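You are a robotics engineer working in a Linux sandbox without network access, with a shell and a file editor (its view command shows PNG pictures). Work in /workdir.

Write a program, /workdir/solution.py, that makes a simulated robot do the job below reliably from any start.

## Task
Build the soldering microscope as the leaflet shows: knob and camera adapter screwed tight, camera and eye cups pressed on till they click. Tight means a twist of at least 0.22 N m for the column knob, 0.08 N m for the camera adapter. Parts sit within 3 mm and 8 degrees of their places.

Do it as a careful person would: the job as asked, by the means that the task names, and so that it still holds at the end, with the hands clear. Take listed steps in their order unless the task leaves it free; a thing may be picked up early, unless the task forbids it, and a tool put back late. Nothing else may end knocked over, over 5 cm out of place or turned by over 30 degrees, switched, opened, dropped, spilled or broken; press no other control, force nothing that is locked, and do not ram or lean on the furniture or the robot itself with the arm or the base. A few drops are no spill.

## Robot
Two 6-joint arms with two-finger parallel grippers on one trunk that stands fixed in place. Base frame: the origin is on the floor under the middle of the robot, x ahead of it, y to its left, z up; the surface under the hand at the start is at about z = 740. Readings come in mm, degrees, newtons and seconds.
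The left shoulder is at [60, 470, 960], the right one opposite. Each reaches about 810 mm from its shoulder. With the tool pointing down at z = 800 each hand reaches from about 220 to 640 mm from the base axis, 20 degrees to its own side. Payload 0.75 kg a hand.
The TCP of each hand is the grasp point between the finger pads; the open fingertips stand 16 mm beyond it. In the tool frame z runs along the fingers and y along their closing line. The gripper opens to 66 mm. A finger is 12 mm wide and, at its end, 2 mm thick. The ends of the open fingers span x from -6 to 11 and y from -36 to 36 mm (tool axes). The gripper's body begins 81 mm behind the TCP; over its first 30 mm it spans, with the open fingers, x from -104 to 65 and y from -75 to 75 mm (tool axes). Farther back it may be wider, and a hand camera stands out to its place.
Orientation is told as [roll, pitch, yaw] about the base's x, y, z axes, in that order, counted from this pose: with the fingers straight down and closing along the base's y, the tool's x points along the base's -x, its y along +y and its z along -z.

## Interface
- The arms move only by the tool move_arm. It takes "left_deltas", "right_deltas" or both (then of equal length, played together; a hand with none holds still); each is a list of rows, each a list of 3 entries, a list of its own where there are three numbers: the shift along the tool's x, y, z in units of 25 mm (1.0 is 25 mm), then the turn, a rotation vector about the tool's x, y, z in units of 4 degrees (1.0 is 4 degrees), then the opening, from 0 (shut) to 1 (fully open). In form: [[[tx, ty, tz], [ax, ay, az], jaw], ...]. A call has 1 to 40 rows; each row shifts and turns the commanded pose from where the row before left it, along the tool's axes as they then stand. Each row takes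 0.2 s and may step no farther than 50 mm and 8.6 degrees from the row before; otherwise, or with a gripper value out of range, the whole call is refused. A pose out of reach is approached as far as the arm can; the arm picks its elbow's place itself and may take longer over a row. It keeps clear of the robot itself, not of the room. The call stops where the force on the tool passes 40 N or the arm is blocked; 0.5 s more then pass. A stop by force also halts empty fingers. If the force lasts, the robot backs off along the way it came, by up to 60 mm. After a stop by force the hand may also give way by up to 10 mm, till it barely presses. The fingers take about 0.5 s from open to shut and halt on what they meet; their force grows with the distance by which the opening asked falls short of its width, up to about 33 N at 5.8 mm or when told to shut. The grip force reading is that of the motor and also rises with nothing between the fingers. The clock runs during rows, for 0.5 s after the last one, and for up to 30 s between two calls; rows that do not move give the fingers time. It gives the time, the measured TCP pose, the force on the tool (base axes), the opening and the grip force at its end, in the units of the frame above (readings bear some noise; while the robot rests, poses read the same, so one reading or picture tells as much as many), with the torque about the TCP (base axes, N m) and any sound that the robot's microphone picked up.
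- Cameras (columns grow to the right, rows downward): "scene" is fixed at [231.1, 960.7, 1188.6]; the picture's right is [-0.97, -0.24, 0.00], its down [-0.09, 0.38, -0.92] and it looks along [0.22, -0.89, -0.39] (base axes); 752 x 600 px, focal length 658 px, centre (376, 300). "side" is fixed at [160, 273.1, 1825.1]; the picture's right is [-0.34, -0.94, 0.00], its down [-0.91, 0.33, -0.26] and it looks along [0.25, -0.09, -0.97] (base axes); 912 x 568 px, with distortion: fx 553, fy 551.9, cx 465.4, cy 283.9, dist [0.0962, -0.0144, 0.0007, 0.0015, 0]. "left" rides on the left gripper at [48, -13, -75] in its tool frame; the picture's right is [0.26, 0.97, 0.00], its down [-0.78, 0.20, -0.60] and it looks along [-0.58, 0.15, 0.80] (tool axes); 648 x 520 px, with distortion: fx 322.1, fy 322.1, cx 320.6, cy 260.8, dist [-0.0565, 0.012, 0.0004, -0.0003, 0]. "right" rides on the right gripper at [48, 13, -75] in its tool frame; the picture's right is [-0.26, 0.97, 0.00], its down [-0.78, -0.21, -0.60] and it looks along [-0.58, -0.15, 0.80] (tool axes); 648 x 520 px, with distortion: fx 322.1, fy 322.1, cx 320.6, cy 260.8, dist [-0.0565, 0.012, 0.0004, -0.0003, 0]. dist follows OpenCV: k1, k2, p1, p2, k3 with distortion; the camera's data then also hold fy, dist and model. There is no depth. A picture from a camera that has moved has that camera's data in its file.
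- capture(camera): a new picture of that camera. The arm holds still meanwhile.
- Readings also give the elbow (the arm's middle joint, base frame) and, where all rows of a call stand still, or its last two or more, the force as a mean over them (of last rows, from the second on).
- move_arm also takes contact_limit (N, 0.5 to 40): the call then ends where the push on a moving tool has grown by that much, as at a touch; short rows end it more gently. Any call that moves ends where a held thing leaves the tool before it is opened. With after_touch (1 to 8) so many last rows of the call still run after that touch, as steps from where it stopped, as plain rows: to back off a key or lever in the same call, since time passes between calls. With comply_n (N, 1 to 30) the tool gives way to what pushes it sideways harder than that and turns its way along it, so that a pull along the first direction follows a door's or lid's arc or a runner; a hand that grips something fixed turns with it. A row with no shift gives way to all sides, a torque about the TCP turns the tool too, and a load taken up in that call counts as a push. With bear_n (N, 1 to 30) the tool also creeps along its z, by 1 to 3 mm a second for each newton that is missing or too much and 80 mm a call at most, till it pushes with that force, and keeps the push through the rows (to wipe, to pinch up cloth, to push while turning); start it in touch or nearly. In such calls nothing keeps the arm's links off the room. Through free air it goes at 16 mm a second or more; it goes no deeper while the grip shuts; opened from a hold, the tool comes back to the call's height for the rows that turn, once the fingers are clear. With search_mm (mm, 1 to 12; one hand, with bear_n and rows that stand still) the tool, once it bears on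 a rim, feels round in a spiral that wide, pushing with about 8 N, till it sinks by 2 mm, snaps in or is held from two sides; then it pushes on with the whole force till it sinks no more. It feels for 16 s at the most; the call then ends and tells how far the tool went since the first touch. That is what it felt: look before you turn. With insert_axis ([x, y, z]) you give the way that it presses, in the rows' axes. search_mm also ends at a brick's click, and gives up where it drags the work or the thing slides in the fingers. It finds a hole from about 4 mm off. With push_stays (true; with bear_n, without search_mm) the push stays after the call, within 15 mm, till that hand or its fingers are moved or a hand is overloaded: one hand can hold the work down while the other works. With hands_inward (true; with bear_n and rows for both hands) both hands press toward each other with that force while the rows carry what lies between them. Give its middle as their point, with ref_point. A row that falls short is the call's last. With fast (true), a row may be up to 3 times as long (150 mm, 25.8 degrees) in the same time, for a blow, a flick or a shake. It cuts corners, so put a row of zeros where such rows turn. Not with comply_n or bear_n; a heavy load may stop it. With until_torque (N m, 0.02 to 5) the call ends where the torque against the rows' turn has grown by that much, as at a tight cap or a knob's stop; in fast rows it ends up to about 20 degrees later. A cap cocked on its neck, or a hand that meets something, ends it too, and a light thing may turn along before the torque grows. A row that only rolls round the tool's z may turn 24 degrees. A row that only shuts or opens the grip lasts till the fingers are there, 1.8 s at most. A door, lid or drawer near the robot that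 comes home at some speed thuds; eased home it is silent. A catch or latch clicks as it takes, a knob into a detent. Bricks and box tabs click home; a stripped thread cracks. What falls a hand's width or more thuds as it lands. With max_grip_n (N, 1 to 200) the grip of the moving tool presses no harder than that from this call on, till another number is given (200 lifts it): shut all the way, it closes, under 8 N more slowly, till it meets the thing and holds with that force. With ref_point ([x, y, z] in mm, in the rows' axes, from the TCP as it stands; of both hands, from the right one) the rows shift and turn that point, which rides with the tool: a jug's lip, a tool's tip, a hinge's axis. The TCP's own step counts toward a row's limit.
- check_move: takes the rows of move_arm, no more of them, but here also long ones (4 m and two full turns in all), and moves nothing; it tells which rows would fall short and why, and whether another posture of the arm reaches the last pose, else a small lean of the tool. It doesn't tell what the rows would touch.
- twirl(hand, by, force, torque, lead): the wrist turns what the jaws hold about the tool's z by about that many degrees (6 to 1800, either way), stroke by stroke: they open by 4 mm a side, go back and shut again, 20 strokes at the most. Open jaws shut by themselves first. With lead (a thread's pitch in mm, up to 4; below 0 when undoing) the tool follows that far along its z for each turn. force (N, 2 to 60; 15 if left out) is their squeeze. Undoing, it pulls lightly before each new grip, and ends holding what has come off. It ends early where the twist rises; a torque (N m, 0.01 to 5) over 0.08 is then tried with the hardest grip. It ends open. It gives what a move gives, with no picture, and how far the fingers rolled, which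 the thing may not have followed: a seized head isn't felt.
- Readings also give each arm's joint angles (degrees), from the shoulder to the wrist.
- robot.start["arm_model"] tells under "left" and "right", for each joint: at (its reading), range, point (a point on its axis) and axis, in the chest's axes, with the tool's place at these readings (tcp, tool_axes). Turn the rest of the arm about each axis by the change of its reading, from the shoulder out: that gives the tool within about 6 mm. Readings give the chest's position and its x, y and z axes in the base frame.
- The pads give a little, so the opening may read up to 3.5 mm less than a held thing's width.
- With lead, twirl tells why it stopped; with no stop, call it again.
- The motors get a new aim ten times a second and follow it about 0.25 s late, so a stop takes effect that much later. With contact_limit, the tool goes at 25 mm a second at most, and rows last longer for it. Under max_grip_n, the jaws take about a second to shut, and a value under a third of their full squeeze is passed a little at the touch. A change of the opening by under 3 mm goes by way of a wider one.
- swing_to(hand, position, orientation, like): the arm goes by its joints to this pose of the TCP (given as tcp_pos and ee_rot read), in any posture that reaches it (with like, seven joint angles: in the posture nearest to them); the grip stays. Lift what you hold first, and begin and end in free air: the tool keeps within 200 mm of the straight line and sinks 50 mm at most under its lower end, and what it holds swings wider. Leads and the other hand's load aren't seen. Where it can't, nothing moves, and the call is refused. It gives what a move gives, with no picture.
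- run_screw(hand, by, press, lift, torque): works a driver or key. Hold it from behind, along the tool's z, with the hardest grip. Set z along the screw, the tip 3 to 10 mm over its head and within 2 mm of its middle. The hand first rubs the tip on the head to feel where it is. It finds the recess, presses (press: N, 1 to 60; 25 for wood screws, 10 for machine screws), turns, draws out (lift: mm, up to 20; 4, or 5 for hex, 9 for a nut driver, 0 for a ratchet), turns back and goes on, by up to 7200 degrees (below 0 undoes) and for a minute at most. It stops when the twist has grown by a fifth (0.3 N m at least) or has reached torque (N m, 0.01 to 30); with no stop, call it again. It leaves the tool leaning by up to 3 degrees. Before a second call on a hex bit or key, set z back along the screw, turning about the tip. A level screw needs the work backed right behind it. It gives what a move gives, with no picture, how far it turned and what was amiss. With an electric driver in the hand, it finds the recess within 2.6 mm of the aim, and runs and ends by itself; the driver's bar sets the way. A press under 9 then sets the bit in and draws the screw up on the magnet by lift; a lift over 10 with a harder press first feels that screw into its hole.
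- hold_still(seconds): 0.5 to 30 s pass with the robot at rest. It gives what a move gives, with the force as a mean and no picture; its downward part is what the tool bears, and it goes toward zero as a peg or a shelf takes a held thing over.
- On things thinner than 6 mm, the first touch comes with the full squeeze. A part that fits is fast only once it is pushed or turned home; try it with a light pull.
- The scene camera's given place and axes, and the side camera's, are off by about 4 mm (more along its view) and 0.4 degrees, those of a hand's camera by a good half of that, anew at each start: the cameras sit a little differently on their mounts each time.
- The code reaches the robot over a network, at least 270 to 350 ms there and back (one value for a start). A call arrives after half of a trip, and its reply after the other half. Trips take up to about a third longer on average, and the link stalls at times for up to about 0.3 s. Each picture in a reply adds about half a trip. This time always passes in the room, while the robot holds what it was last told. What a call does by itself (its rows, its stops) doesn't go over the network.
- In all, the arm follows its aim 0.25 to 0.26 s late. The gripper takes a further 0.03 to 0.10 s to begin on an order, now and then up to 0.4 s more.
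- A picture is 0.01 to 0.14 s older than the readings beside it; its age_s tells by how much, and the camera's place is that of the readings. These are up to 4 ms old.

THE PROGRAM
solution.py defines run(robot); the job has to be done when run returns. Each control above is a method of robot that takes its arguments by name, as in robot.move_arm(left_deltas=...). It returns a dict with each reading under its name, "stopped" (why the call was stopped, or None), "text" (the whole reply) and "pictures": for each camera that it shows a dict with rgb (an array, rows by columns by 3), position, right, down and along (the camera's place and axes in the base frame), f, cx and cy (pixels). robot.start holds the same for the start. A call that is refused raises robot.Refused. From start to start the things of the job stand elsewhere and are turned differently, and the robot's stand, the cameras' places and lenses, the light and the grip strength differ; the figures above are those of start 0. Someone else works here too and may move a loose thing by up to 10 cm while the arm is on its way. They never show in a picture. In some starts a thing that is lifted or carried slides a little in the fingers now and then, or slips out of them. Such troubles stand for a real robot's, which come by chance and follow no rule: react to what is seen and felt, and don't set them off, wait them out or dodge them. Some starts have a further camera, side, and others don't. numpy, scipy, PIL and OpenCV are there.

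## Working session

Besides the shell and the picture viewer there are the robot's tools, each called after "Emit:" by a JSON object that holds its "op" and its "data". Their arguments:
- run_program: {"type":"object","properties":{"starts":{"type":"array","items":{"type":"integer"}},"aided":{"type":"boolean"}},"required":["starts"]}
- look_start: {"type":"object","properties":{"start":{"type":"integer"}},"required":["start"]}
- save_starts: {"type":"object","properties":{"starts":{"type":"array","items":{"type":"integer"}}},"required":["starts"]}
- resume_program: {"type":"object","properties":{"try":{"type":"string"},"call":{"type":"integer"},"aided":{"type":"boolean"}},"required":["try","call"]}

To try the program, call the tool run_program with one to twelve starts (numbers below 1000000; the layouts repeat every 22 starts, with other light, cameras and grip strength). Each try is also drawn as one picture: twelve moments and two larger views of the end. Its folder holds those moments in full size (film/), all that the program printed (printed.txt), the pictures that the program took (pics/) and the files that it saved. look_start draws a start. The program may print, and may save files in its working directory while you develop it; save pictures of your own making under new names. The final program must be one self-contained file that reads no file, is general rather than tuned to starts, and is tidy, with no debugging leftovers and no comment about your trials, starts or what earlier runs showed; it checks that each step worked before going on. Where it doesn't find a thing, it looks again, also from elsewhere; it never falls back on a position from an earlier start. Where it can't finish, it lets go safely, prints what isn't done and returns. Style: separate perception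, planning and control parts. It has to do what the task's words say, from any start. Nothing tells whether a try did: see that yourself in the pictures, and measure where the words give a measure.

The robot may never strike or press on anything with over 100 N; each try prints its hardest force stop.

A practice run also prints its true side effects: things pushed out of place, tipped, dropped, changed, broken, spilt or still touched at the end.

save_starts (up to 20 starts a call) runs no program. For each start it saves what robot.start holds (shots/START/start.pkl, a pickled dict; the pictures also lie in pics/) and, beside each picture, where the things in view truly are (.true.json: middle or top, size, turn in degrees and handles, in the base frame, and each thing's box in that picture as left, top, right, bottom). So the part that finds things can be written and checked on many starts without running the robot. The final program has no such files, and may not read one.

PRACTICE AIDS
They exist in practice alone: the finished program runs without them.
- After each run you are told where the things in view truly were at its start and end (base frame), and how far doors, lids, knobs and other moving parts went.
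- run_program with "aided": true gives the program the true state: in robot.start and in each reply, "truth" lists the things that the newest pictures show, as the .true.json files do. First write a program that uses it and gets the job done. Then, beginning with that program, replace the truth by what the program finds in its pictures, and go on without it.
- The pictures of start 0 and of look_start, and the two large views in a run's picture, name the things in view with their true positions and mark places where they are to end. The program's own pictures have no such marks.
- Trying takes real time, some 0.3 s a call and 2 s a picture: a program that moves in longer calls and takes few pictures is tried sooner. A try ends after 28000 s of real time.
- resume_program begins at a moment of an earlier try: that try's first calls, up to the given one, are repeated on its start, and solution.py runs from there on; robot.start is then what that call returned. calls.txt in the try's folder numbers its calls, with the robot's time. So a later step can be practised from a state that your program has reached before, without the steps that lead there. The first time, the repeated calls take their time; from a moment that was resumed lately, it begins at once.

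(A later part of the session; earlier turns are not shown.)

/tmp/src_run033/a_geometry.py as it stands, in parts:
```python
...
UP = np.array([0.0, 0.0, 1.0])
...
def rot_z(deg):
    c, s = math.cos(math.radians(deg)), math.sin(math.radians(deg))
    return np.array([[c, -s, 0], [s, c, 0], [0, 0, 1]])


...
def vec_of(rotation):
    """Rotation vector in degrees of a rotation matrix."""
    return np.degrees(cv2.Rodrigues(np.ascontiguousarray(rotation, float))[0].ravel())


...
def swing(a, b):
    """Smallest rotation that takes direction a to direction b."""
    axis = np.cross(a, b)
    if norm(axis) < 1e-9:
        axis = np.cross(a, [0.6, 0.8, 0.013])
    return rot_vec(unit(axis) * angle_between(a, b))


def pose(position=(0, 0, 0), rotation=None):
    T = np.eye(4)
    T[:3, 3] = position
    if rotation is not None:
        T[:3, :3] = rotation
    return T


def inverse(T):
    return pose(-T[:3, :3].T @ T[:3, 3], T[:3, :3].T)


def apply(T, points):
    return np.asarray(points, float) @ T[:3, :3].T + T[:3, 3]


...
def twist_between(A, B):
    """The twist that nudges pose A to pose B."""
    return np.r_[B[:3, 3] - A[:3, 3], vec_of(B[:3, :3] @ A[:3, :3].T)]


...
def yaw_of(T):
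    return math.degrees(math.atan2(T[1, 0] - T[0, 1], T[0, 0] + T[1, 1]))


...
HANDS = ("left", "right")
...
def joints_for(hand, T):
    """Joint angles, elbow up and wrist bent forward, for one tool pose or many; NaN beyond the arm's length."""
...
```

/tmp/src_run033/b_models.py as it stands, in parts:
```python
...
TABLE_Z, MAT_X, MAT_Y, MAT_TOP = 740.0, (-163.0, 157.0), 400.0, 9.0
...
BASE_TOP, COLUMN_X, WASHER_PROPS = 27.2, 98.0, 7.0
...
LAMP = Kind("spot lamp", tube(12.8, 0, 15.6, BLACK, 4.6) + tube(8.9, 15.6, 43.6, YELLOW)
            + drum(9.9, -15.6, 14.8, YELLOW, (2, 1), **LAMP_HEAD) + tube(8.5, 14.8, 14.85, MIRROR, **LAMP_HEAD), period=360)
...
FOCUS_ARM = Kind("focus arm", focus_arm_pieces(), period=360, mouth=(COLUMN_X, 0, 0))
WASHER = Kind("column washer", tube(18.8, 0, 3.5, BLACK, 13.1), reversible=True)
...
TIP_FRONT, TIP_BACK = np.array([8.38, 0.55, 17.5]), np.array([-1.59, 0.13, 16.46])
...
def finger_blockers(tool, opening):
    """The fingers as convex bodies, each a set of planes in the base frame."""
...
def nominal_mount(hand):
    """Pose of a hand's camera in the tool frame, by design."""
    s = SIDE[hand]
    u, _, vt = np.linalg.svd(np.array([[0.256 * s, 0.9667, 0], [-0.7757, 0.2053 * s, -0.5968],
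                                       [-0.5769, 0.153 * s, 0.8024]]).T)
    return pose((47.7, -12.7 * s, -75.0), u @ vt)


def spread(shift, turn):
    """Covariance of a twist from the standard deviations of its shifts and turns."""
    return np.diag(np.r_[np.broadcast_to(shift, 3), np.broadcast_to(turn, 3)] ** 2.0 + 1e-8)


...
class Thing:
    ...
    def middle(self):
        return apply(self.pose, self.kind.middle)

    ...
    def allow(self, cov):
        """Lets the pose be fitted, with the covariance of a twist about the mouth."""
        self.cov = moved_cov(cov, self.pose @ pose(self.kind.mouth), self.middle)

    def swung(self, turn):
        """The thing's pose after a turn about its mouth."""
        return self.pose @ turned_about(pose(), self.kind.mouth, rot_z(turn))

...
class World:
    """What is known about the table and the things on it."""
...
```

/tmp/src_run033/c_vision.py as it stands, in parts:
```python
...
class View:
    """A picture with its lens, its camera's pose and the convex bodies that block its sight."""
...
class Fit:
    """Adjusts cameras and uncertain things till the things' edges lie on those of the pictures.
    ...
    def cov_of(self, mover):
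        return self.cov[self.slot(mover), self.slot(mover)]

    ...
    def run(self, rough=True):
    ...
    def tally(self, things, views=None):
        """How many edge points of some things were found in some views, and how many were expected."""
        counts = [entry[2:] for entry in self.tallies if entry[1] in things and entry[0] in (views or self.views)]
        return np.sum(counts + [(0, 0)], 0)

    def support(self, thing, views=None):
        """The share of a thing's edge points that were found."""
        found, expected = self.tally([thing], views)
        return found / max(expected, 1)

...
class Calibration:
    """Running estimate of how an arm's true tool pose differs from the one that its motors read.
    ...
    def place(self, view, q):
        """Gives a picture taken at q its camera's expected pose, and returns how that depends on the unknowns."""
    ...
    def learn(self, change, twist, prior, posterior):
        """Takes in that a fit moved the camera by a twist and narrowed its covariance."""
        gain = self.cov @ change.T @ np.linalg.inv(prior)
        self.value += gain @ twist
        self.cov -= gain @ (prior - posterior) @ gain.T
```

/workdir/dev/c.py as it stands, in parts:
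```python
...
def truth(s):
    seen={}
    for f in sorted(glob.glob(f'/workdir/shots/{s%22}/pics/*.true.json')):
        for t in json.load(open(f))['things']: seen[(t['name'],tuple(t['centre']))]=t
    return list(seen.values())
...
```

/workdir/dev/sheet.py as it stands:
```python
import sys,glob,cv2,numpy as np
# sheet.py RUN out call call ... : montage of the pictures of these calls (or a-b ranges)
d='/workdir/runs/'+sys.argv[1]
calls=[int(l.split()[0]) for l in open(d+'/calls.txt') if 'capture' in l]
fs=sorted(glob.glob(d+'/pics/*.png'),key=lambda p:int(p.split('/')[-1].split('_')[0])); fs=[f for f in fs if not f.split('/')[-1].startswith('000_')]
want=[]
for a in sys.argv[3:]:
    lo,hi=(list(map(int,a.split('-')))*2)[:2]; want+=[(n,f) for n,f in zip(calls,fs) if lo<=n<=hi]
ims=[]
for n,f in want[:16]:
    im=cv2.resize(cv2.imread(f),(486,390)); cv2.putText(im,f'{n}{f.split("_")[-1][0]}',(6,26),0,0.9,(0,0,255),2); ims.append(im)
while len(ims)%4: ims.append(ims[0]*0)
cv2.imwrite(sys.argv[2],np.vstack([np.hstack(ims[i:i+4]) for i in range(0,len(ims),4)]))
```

View /tmp/a.png

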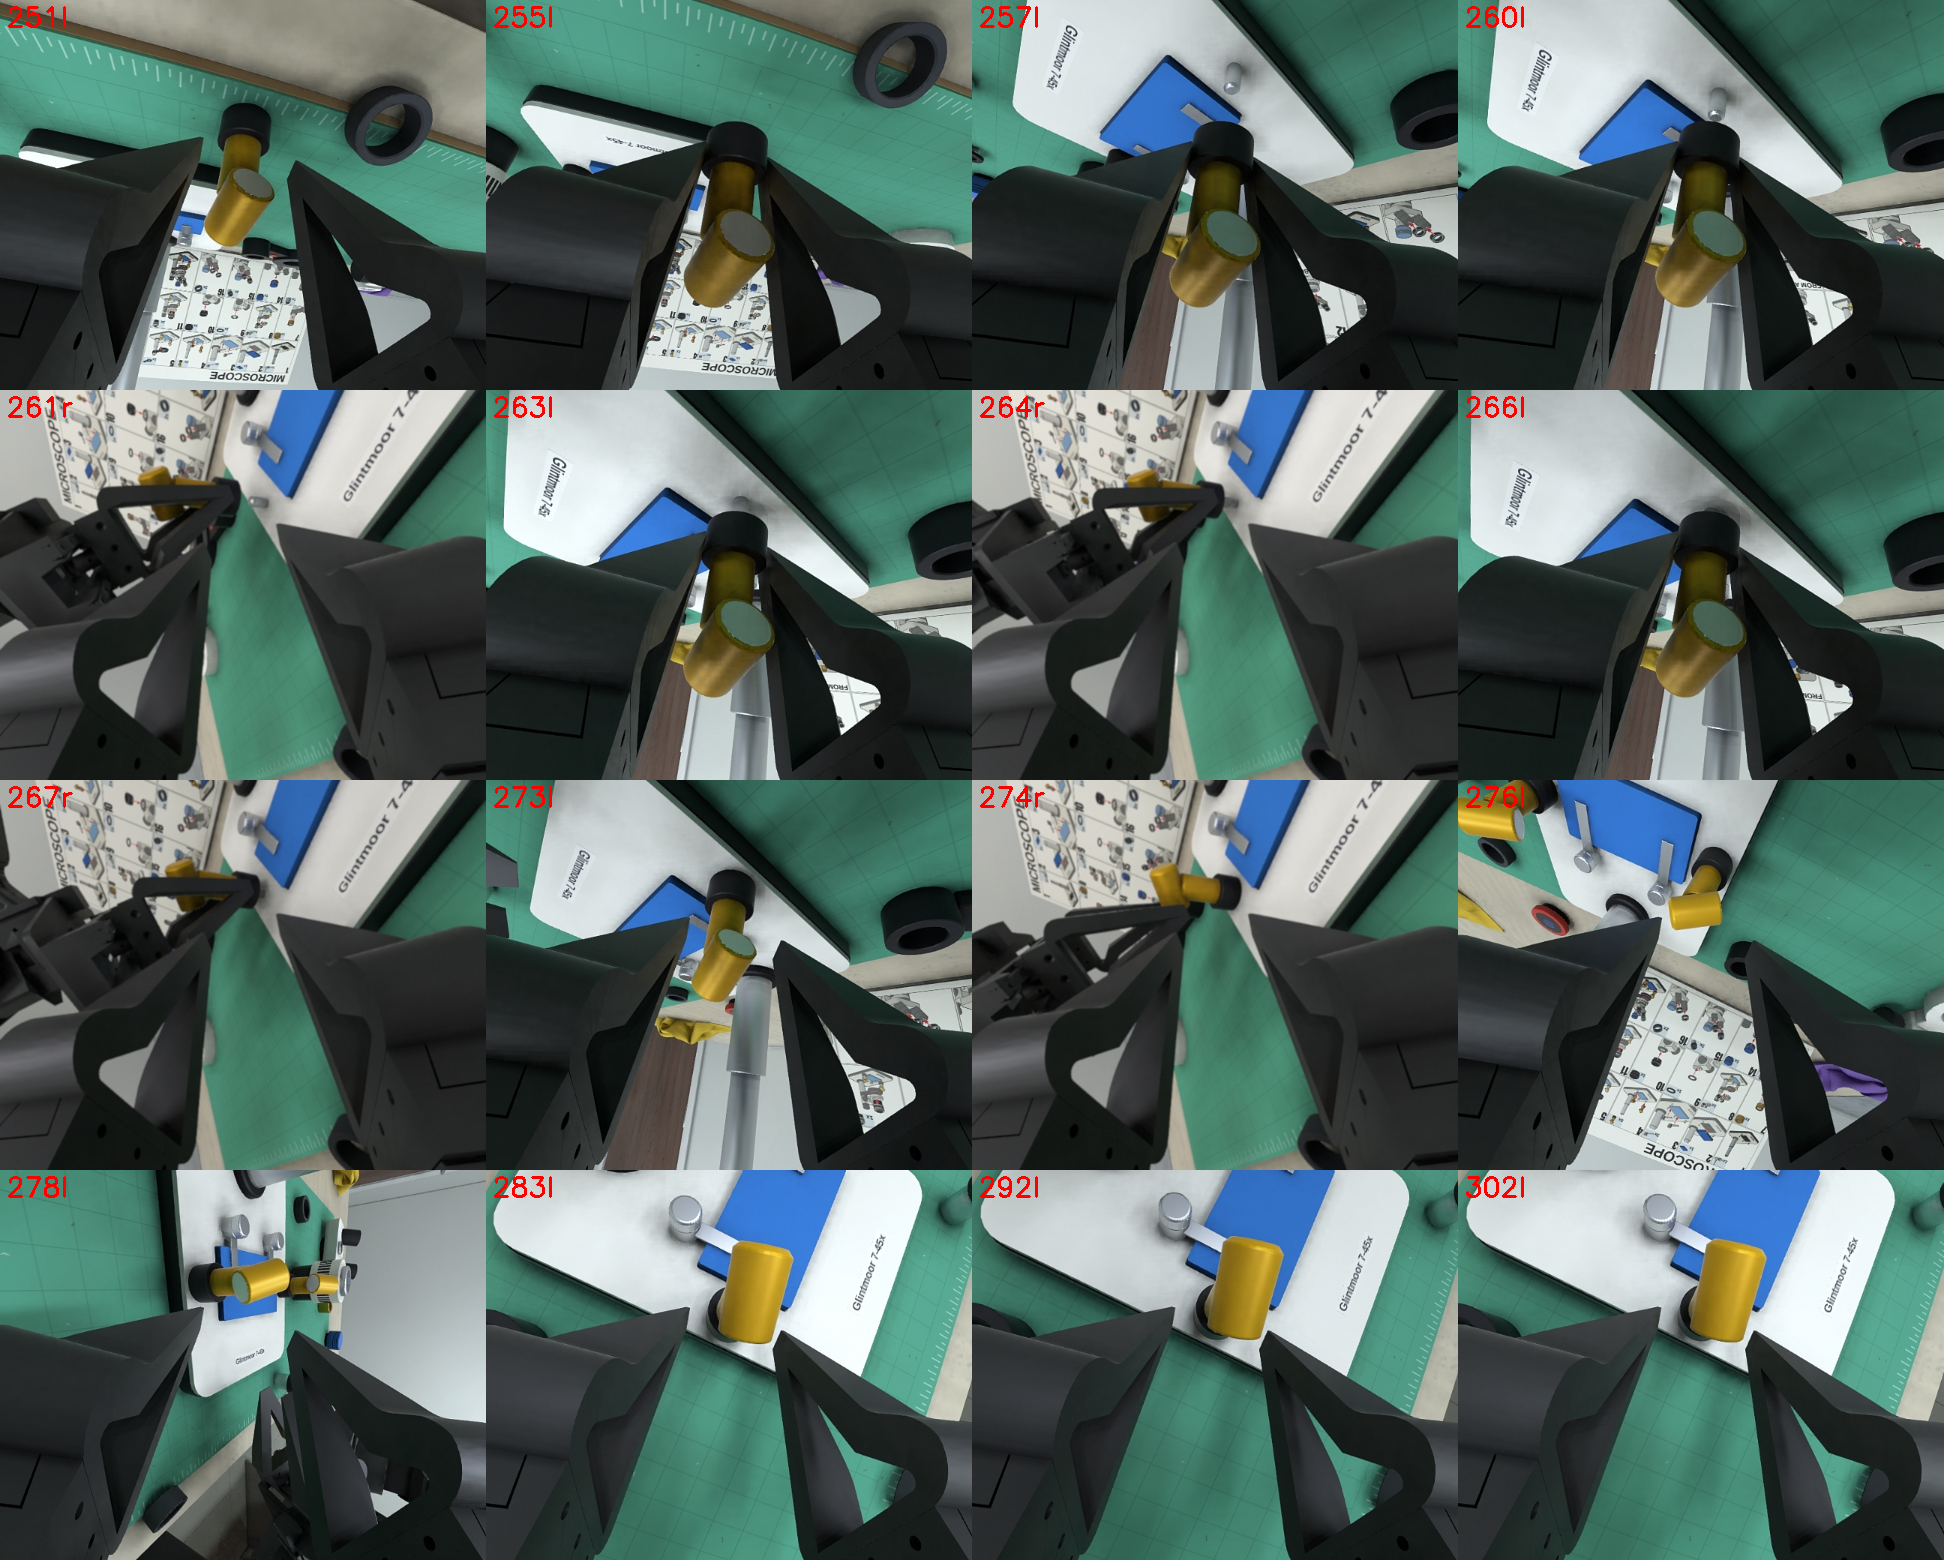

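View /tmp/b.png

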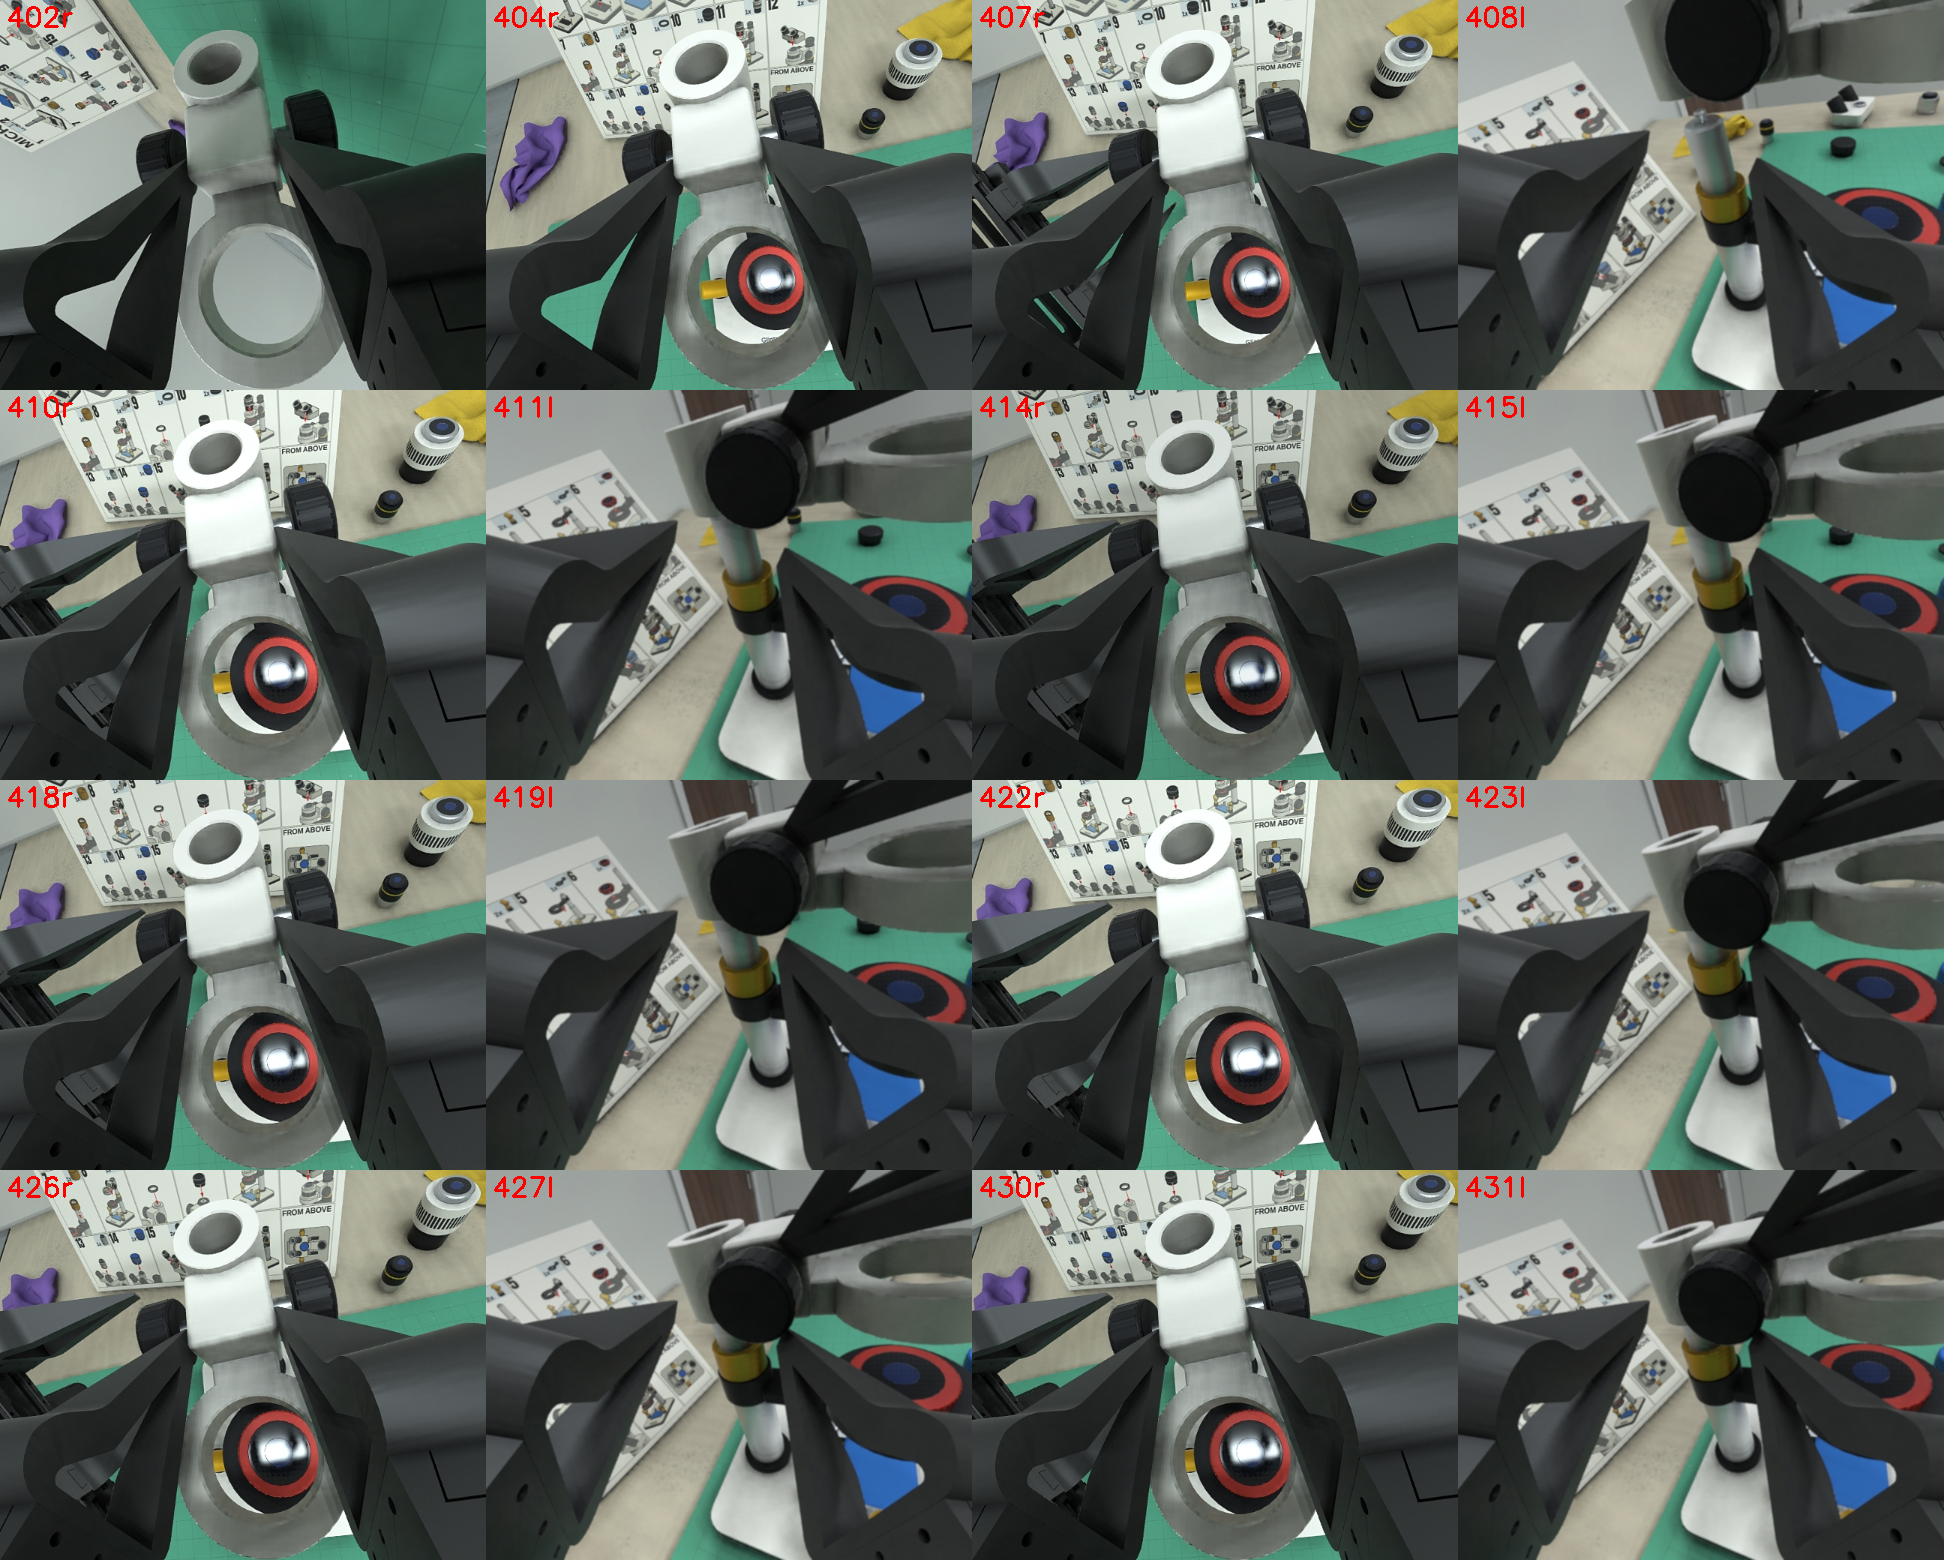

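View /tmp/c.png

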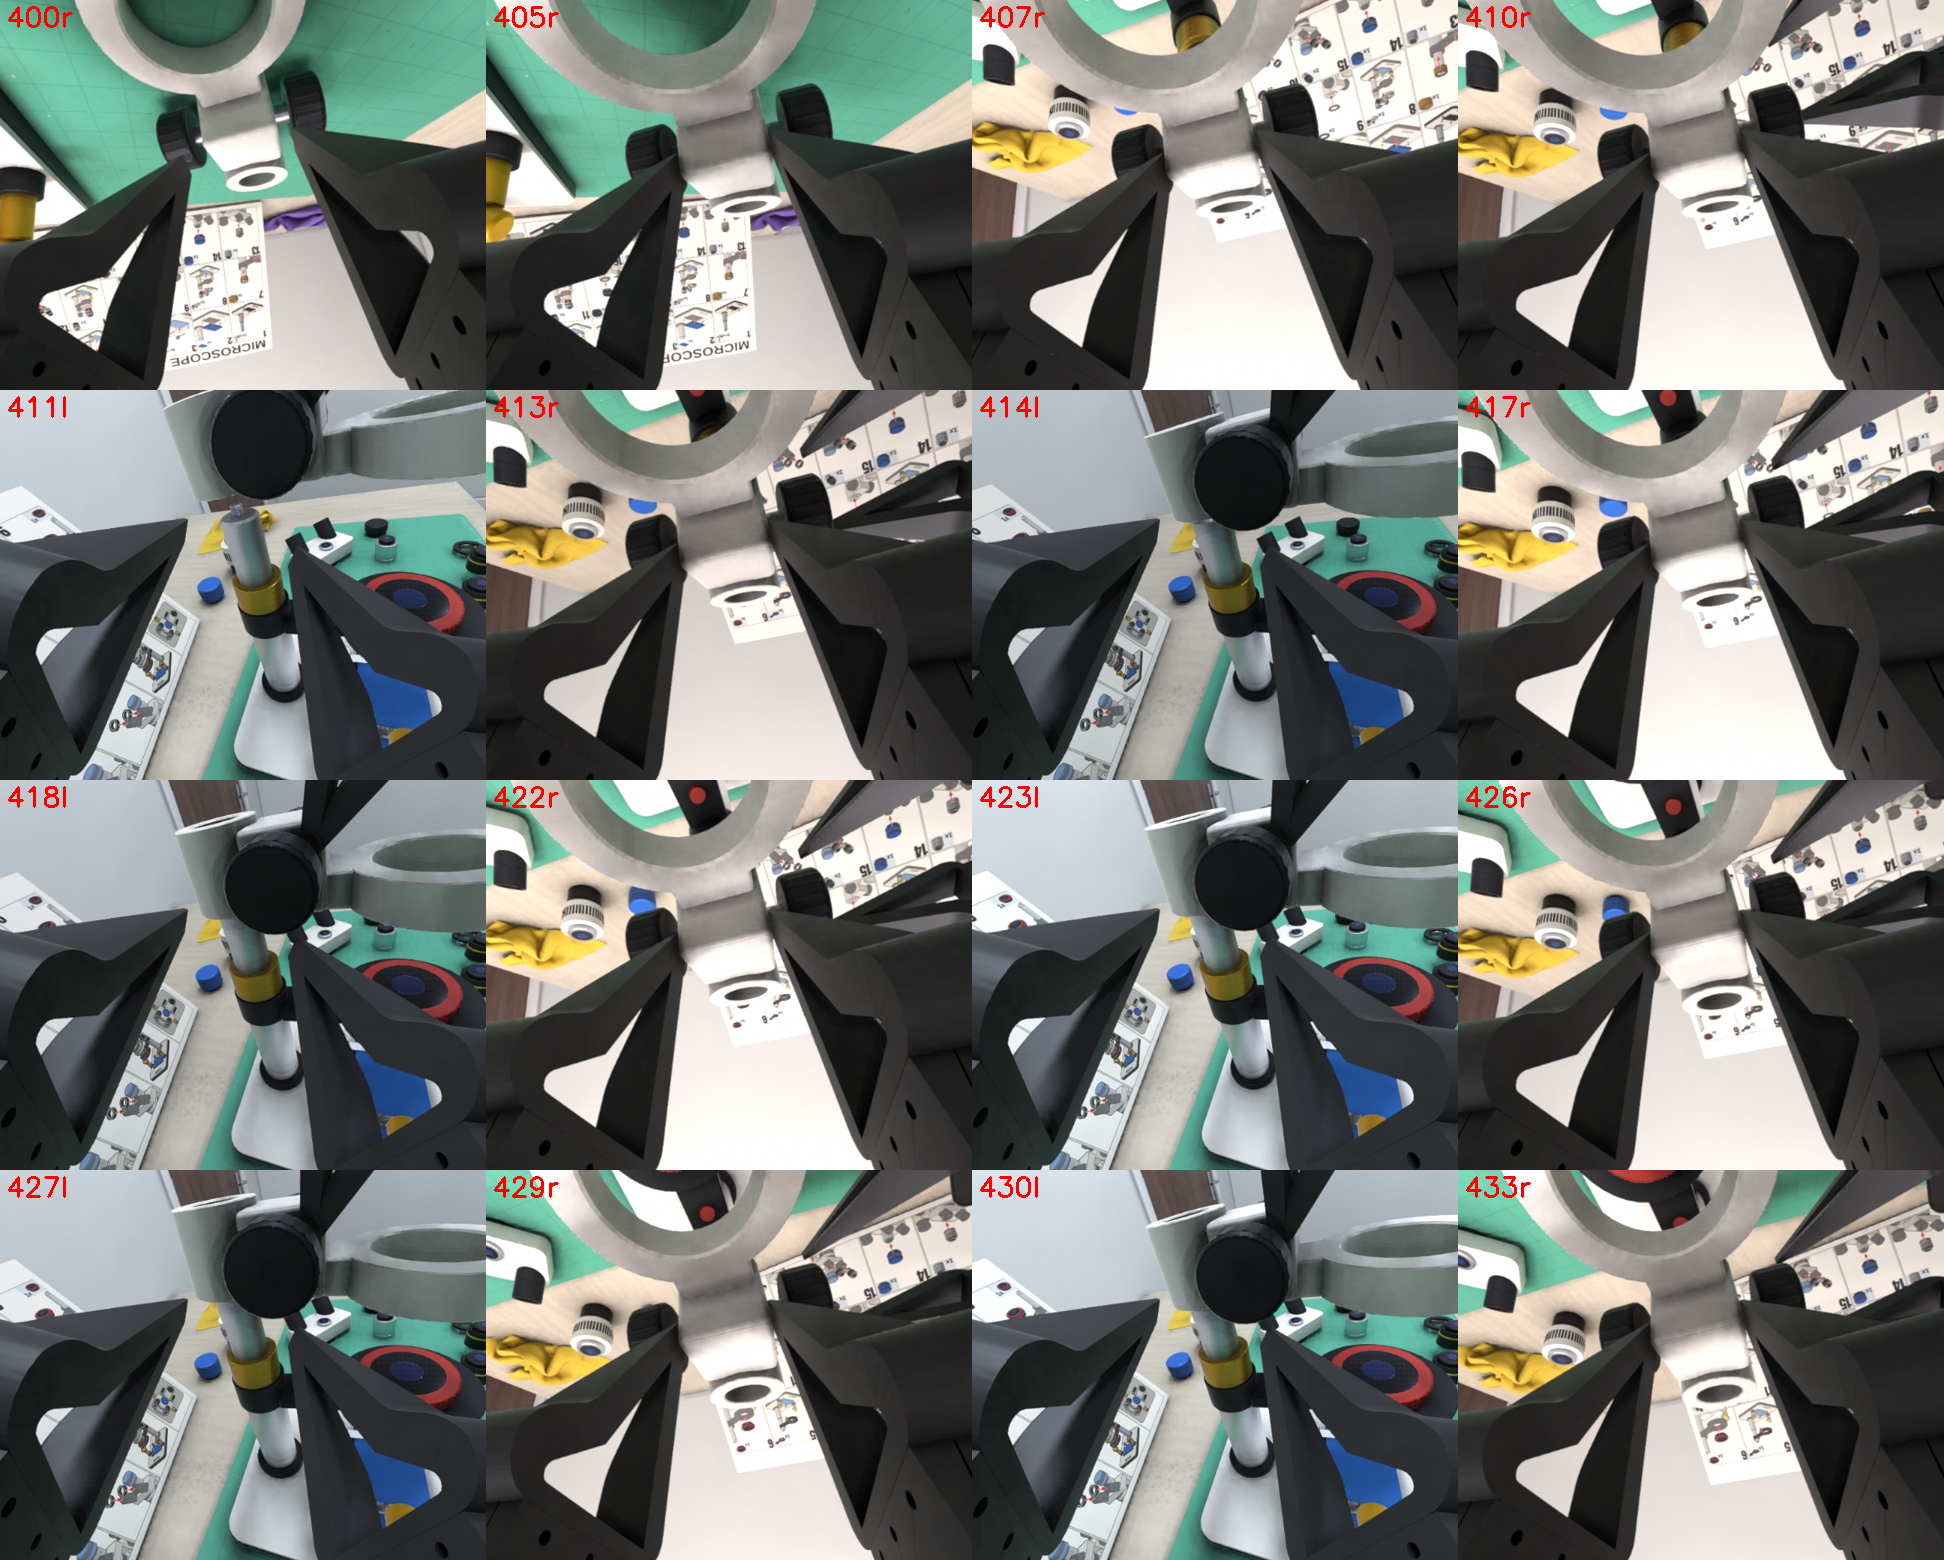

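View /tmp/d.png

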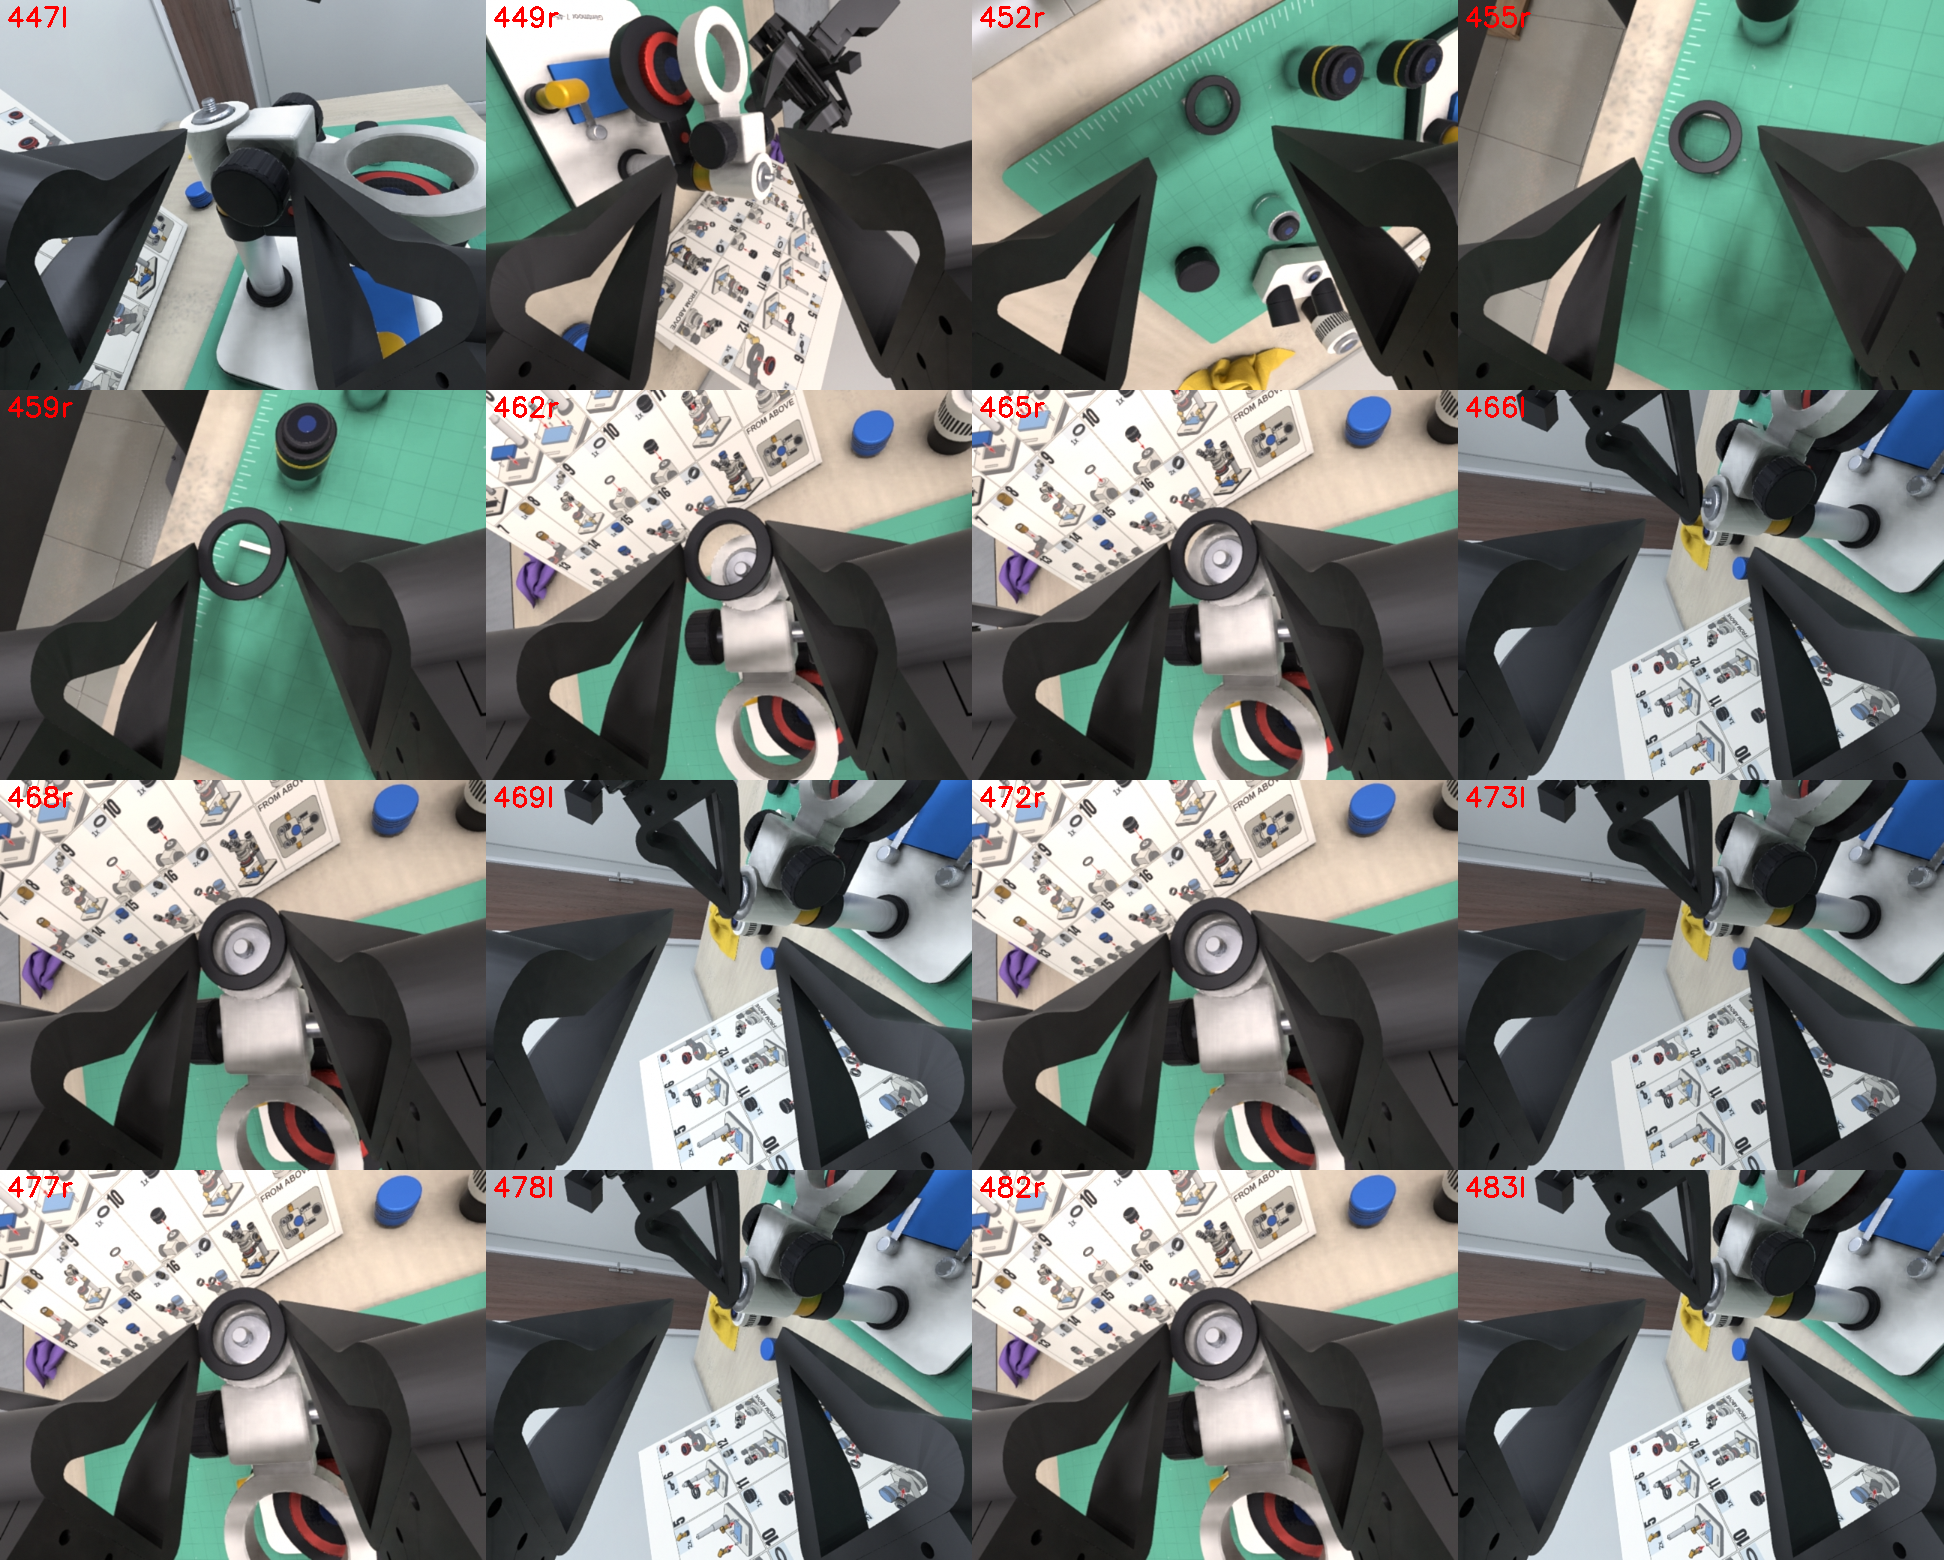

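```bash
cd /workdir && cat > dev/cl.py <<'E'
from c import *
def load(run,lo,hi):
    """world, calibrations and placed views {call: view} of a clean run"""
    d='/workdir/runs/'+run; os.makedirs('/tmp/ya',exist_ok=True); os.chdir('/tmp/ya')
    calls=[int(l.split()[0]) for l in open(d+'/calls.txt') if 'capture' in l]
    fs=sorted(glob.glob(d+'/pics/*.png'),key=lambda p:int(p.split('/')[-1].split('_')[0])); fs=[f for f in fs if not f.split('/')[-1].startswith('000_')]
    pl=[t for t in truth(int(run.split('start')[1])) if 'washer' in t['name']][0]['centre']
    w=World(); w.mat.pose=w.stand.pose=pose((pl[0]+132,pl[1]+261.5,TABLE_Z)); cal={h:Calibration(h) for h in HANDS}; V={}
    for n,f in zip(calls,fs):
        h=f.split('_')[-1][:-4]
        if h not in HANDS or (n>62 and not lo<=n<=hi): continue
        v=View({**json.load(open(f[:-3]+'json')),'rgb':cv2.imread(f)[...,::-1]}); v.T=v.pose@inverse(nominal_mount(h))
        q=joints_for(h,v.T)
        if np.isnan(q).any(): continue
        v.blockers=finger_blockers(inverse(nominal_mount(h)),45); v.hand=h
        ch=cal[h].place(v,q); b=v.pose; prior=v.cov; marks=[w.mat,w.stand]; w.stand.cov=None
        fit=Fit([v],marks,w).run(); a,e=fit.tally(marks); V[n]=v
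        if a<max(30,0.25*e): v.pose=b; continue
        cal[h].learn(ch,twist_between(b,v.pose),prior,fit.cov_of(v)); v.cov=fit.cov_of(v)*4
    return w,cal,V
def part(w,k,i=0): return [t for t in w.parts if t.kind is k][i]
E
cat > dev/u1.py <<'E'
from cl import *
w,cal,V=load('033_start151',446,500)
foc,wa=part(w,FOCUS_ARM),part(w,WASHER); st=w.stand.pose
for a,b in ((465,466),(468,469),(472,473),(477,478),(482,483),(487,488),(492,493)):
    foc.pose=st@pose((0,0,165.4)); foc.pose=foc.swung(-2); foc.allow(spread(0.5,(0.5,0.5,2.0)))
    T=V[a].pose@inverse(nominal_mount('right'))
    best=None
    for dz in (-6,-3,0,3):
        wa.pose=pose((*apply(st,(COLUMN_X,0,0))[:2],min(apply(T,TIP_FRONT)[2],apply(T,TIP_BACK)[2])-dz)); wa.cov=spread(2,2); w.stand.cov=None
        fit=Fit([V[a],V[b]],[w.mat,w.stand,foc,wa],w).run()
        if best is None or fit.tally([wa])[0]>best[0][0]: best=(fit.tally([wa]),wa.pose,fit.tally([foc]),foc.pose,V[a].pose)
    T=best[4]@inverse(nominal_mount('right')); r=inverse(st)@best[1]
    print(a,'washer',(r[:3,3]-(COLUMN_X,0,212.2)).round(1),vec_of(swing(UP,r[:3,2])).round(1),best[0],'focus',(inverse(st)@best[3]@pose(FOCUS_ARM.mouth))[:3,3].round(1),best[2],'tips z',(apply(inverse(st)@T,np.array([TIP_FRONT,TIP_BACK]))[:,2]-212.2).round(1),'read',V[a].T[:3,3].round(1))
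E
cat > dev/u2.py <<'E'
from cl import *
w,cal,V=load('033_start136',244,304)
la=part(w,LAMP)
for vs,where in (([247,251],(351,-20)),([273,274,276,278],(502,11))):
  for yaw in range(0,360,20):
    z=TABLE_Z+(MAT_TOP if where[0]<400 else BASE_TOP)
    xy=np.array(where) if where[0]<400 else apply(w.stand.pose,(0,69,0))[:2]
    la.pose=pose((*xy,z),rot_z(yaw))
    if where[0]<400: la.pose[:2,3]+=xy-la.middle[:2]
    la.cov=spread((2,2,0.3),(0.3,0.3,8)); fit=Fit([V[n] for n in vs],[la],w).run()
    print(vs[0],yaw,round(yaw_of(la.pose)),fit.tally([la]),round(fit.support(la),2),end=' | ')
  print()
E
(OMP_NUM_THREADS=1 timeout 150 python3 dev/u2.py > /tmp/u2.txt 2>&1; OMP_NUM_THREADS=1 python3 dev/ya.py 033_start146 > /tmp/ya/146.txt 2>&1; OMP_NUM_THREADS=1 python3 dev/ya.py 033_start137 > /tmp/ya/137.txt 2>&1 ) > /dev/null 2>&1 &
cd /workdir; python3 dev/sheet.py 033_start149 /tmp/b.png 435-488; python3 dev/sheet.py 033_start151 /tmp/c.png 497-509; OMP_NUM_THREADS=1 timeout 150 python3 dev/u1.py; cat /tmp/u2.txt; grep -n "def best_place" -A22 src/c_vision.py; grep -n "def support" -A22 src/c_vision.py; grep -n "def has_swung" -A16 src/c_vision.py
```

```text
465 washer [ 0.5  0.6 15.4] [-0.2  0.2  0. ] [202 326] focus [ 98.5   0.8 166.6] [134 520] tips z [17.3 11.1] read [ 545.6 -103.1  977.5]
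468 washer [2.4 0.2 4.2] [-0.9 -3.  -0. ] [195 322] focus [ 99.1  -0.5 166.6] [300 520] tips z [7.4 1.1] read [ 547.1 -103.2  968.6]
472 washer [1.2 1.  4.1] [-0.5 -3.3  0. ] [191 322] focus [ 98.9   0.2 166.4] [296 520] tips z [7.1 0.7] read [ 546.7 -102.3  968.4]
477 washer [1.4 0.6 3.8] [-0.7 -3.3  0. ] [190 322] focus [ 99.    0.3 166.4] [294 520] tips z [6.9 0.5] read [ 546.6 -103.   968.3]
482 washer [1.8 0.6 3.8] [-1.1 -3.6 -0. ] [186 323] focus [ 99.   -0.  166.2] [286 520] tips z [7.1 0.6] read [ 547.  -102.8  968.1]
487 washer [1.6 1.1 4. ] [-0.6 -4.4 -0. ] [186 325] focus [ 99.1   0.1 166.4] [299 520] tips z [7.7 1.3] read [ 546.  -102.4  968.3]
492 washer [1.3 1.9 3.9] [-1.6 -4.8  0. ] [177 325] focus [ 99.    0.2 165.8] [306 520] tips z [7.8 1.4] read [ 545.8 -101.7  968.2]
247 0 1 [ 62 387] 0.16 | 247 20 27 [ 73 416] 0.18 | 247 40 42 [ 73 418] 0.17 | 247 60 66 [ 56 408] 0.14 | 247 80 82 [ 75 406] 0.18 | 247 100 102 [ 85 414] 0.21 | 247 120 127 [ 82 426] 0.19 | 247 140 143 [ 90 421] 0.21 | 247 160 163 [122 437] 0.28 | 247 180 179 [ 90 426] 0.21 | 247 200 -155 [121 404] 0.3 | 247 220 -137 [101 420] 0.24 | 247 240 -118 [140 422] 0.33 | 247 260 -94 [122 418] 0.29 | 247 280 -85 [121 415] 0.29 | 247 300 -60 [116 404] 0.29 | 247 320 -37 [126 383] 0.33 | 247 340 -19 [108 409] 0.26 | 
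273 0 0 [393 717] 0.55 | 273 20 21 [388 707] 0.55 | 273 40 41 [401 730] 0.55 | 273 60 59 [418 741] 0.56 | 273 80 91 [492 774] 0.64 | 273 100 107 [632 764] 0.83 | 273 120 108 [647 758] 0.85 | 273 140 123 [441 745] 0.59 | 273 160 165 [423 772] 0.55 | 273 180 180 [394 757] 0.52 | 273 200 -160 [376 743] 0.51 | 273 220 -138 [387 736] 0.53 | 273 240 -121 [370 736] 0.5 | 273 260 -99 [366 712] 0.51 | 273 280 -83 [374 680] 0.55 | 273 300 -57 [362 670] 0.54 | 273 320 -41 [379 699] 0.54 | 273 340 -20 [407 708] 0.57 | 
358:def best_place(thing, places, cov, views, world):
359-    """Fits a thing from each of some poses and leaves it at the best; returns the support that it has there."""
360-    kept, outcomes = [(view, view.pose) for view in views], []
361-    for place in places:
362-        thing.move_to(place)
363-        thing.allow(cov)
364-        found, expected = Fit(views, [thing], world).run().tally([thing])
365-        outcomes.append((found / (expected + 10), thing.pose))
366-        for view, where in kept:
367-            view.pose = where
368-    support, place = max(outcomes, key=lambda outcome: outcome[0])
369-    thing.move_to(place)
370-    return support
371-
372-
373-def has_swung(thing, fit):
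374-    """Looks whether a seated part that a fit did not find has turned on its seat, and if so leaves it there."""
375-    (found, expected), where = fit.tally([thing]), thing.pose
376-    if thing.kind not in SWINGING or expected < 100 or found > 0.4 * expected:
377-        return False
378-    places = [thing.swung(side * turn) for side in (1, -1) for turn in (5, 12, 21, 32, 45)]
379-    support = best_place(thing, places, spread(0.3, (0.2, 0.2, 3.0)), fit.views, fit.world)
380-    note("SWUNG?", thing.kind.name, found / expected, support, yaw_of(inverse(where) @ thing.pose))
347:    def support(self, thing, views=None):
348-        """The share of a thing's edge points that were found."""
349-        found, expected = self.tally([thing], views)
350-        return found / max(expected, 1)
351-
352-    def misses(self, thing, views=None, share=0.35):
353-        """Whether a thing should show well in the views, but does not."""
354-        found, expected = self.tally([thing], views)
355-        return expected > 25 and found < share * expected
356-
357-
358-def best_place(thing, places, cov, views, world):
359-    """Fits a thing from each of some poses and leaves it at the best; returns the support that it has there."""
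360-    kept, outcomes = [(view, view.pose) for view in views], []
361-    for place in places:
362-        thing.move_to(place)
363-        thing.allow(cov)
364-        found, expected = Fit(views, [thing], world).run().tally([thing])
365-        outcomes.append((found / (expected + 10), thing.pose))
366-        for view, where in kept:
367-            view.pose = where
368-    support, place = max(outcomes, key=lambda outcome: outcome[0])
369-    thing.move_to(place)
373:def has_swung(thing, fit):
374-    """Looks whether a seated part that a fit did not find has turned on its seat, and if so leaves it there."""
375-    (found, expected), where = fit.tally([thing]), thing.pose
376-    if thing.kind not in SWINGING or expected < 100 or found > 0.4 * expected:
377-        return False
378-    places = [thing.swung(side * turn) for side in (1, -1) for turn in (5, 12, 21, 32, 45)]
379-    support = best_place(thing, places, spread(0.3, (0.2, 0.2, 3.0)), fit.views, fit.world)
380-    note("SWUNG?", thing.kind.name, found / expected, support, yaw_of(inverse(where) @ thing.pose))
381-    if support < 0.6:
382-        thing.move_to(where)
383-    return support >= 0.6
384-
385-
386-def keep_what_shows(fit, things, before):
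387-    """Leaves things, bearers first, as fitted if they showed well, and else as they were before on what bears them."""
388-    def shows(thing):
389-        return fit.support(thing) > (0.68 if thing.seated and thing.kind.is_round else 0.5) or any(map(shows, thing.riders))
```

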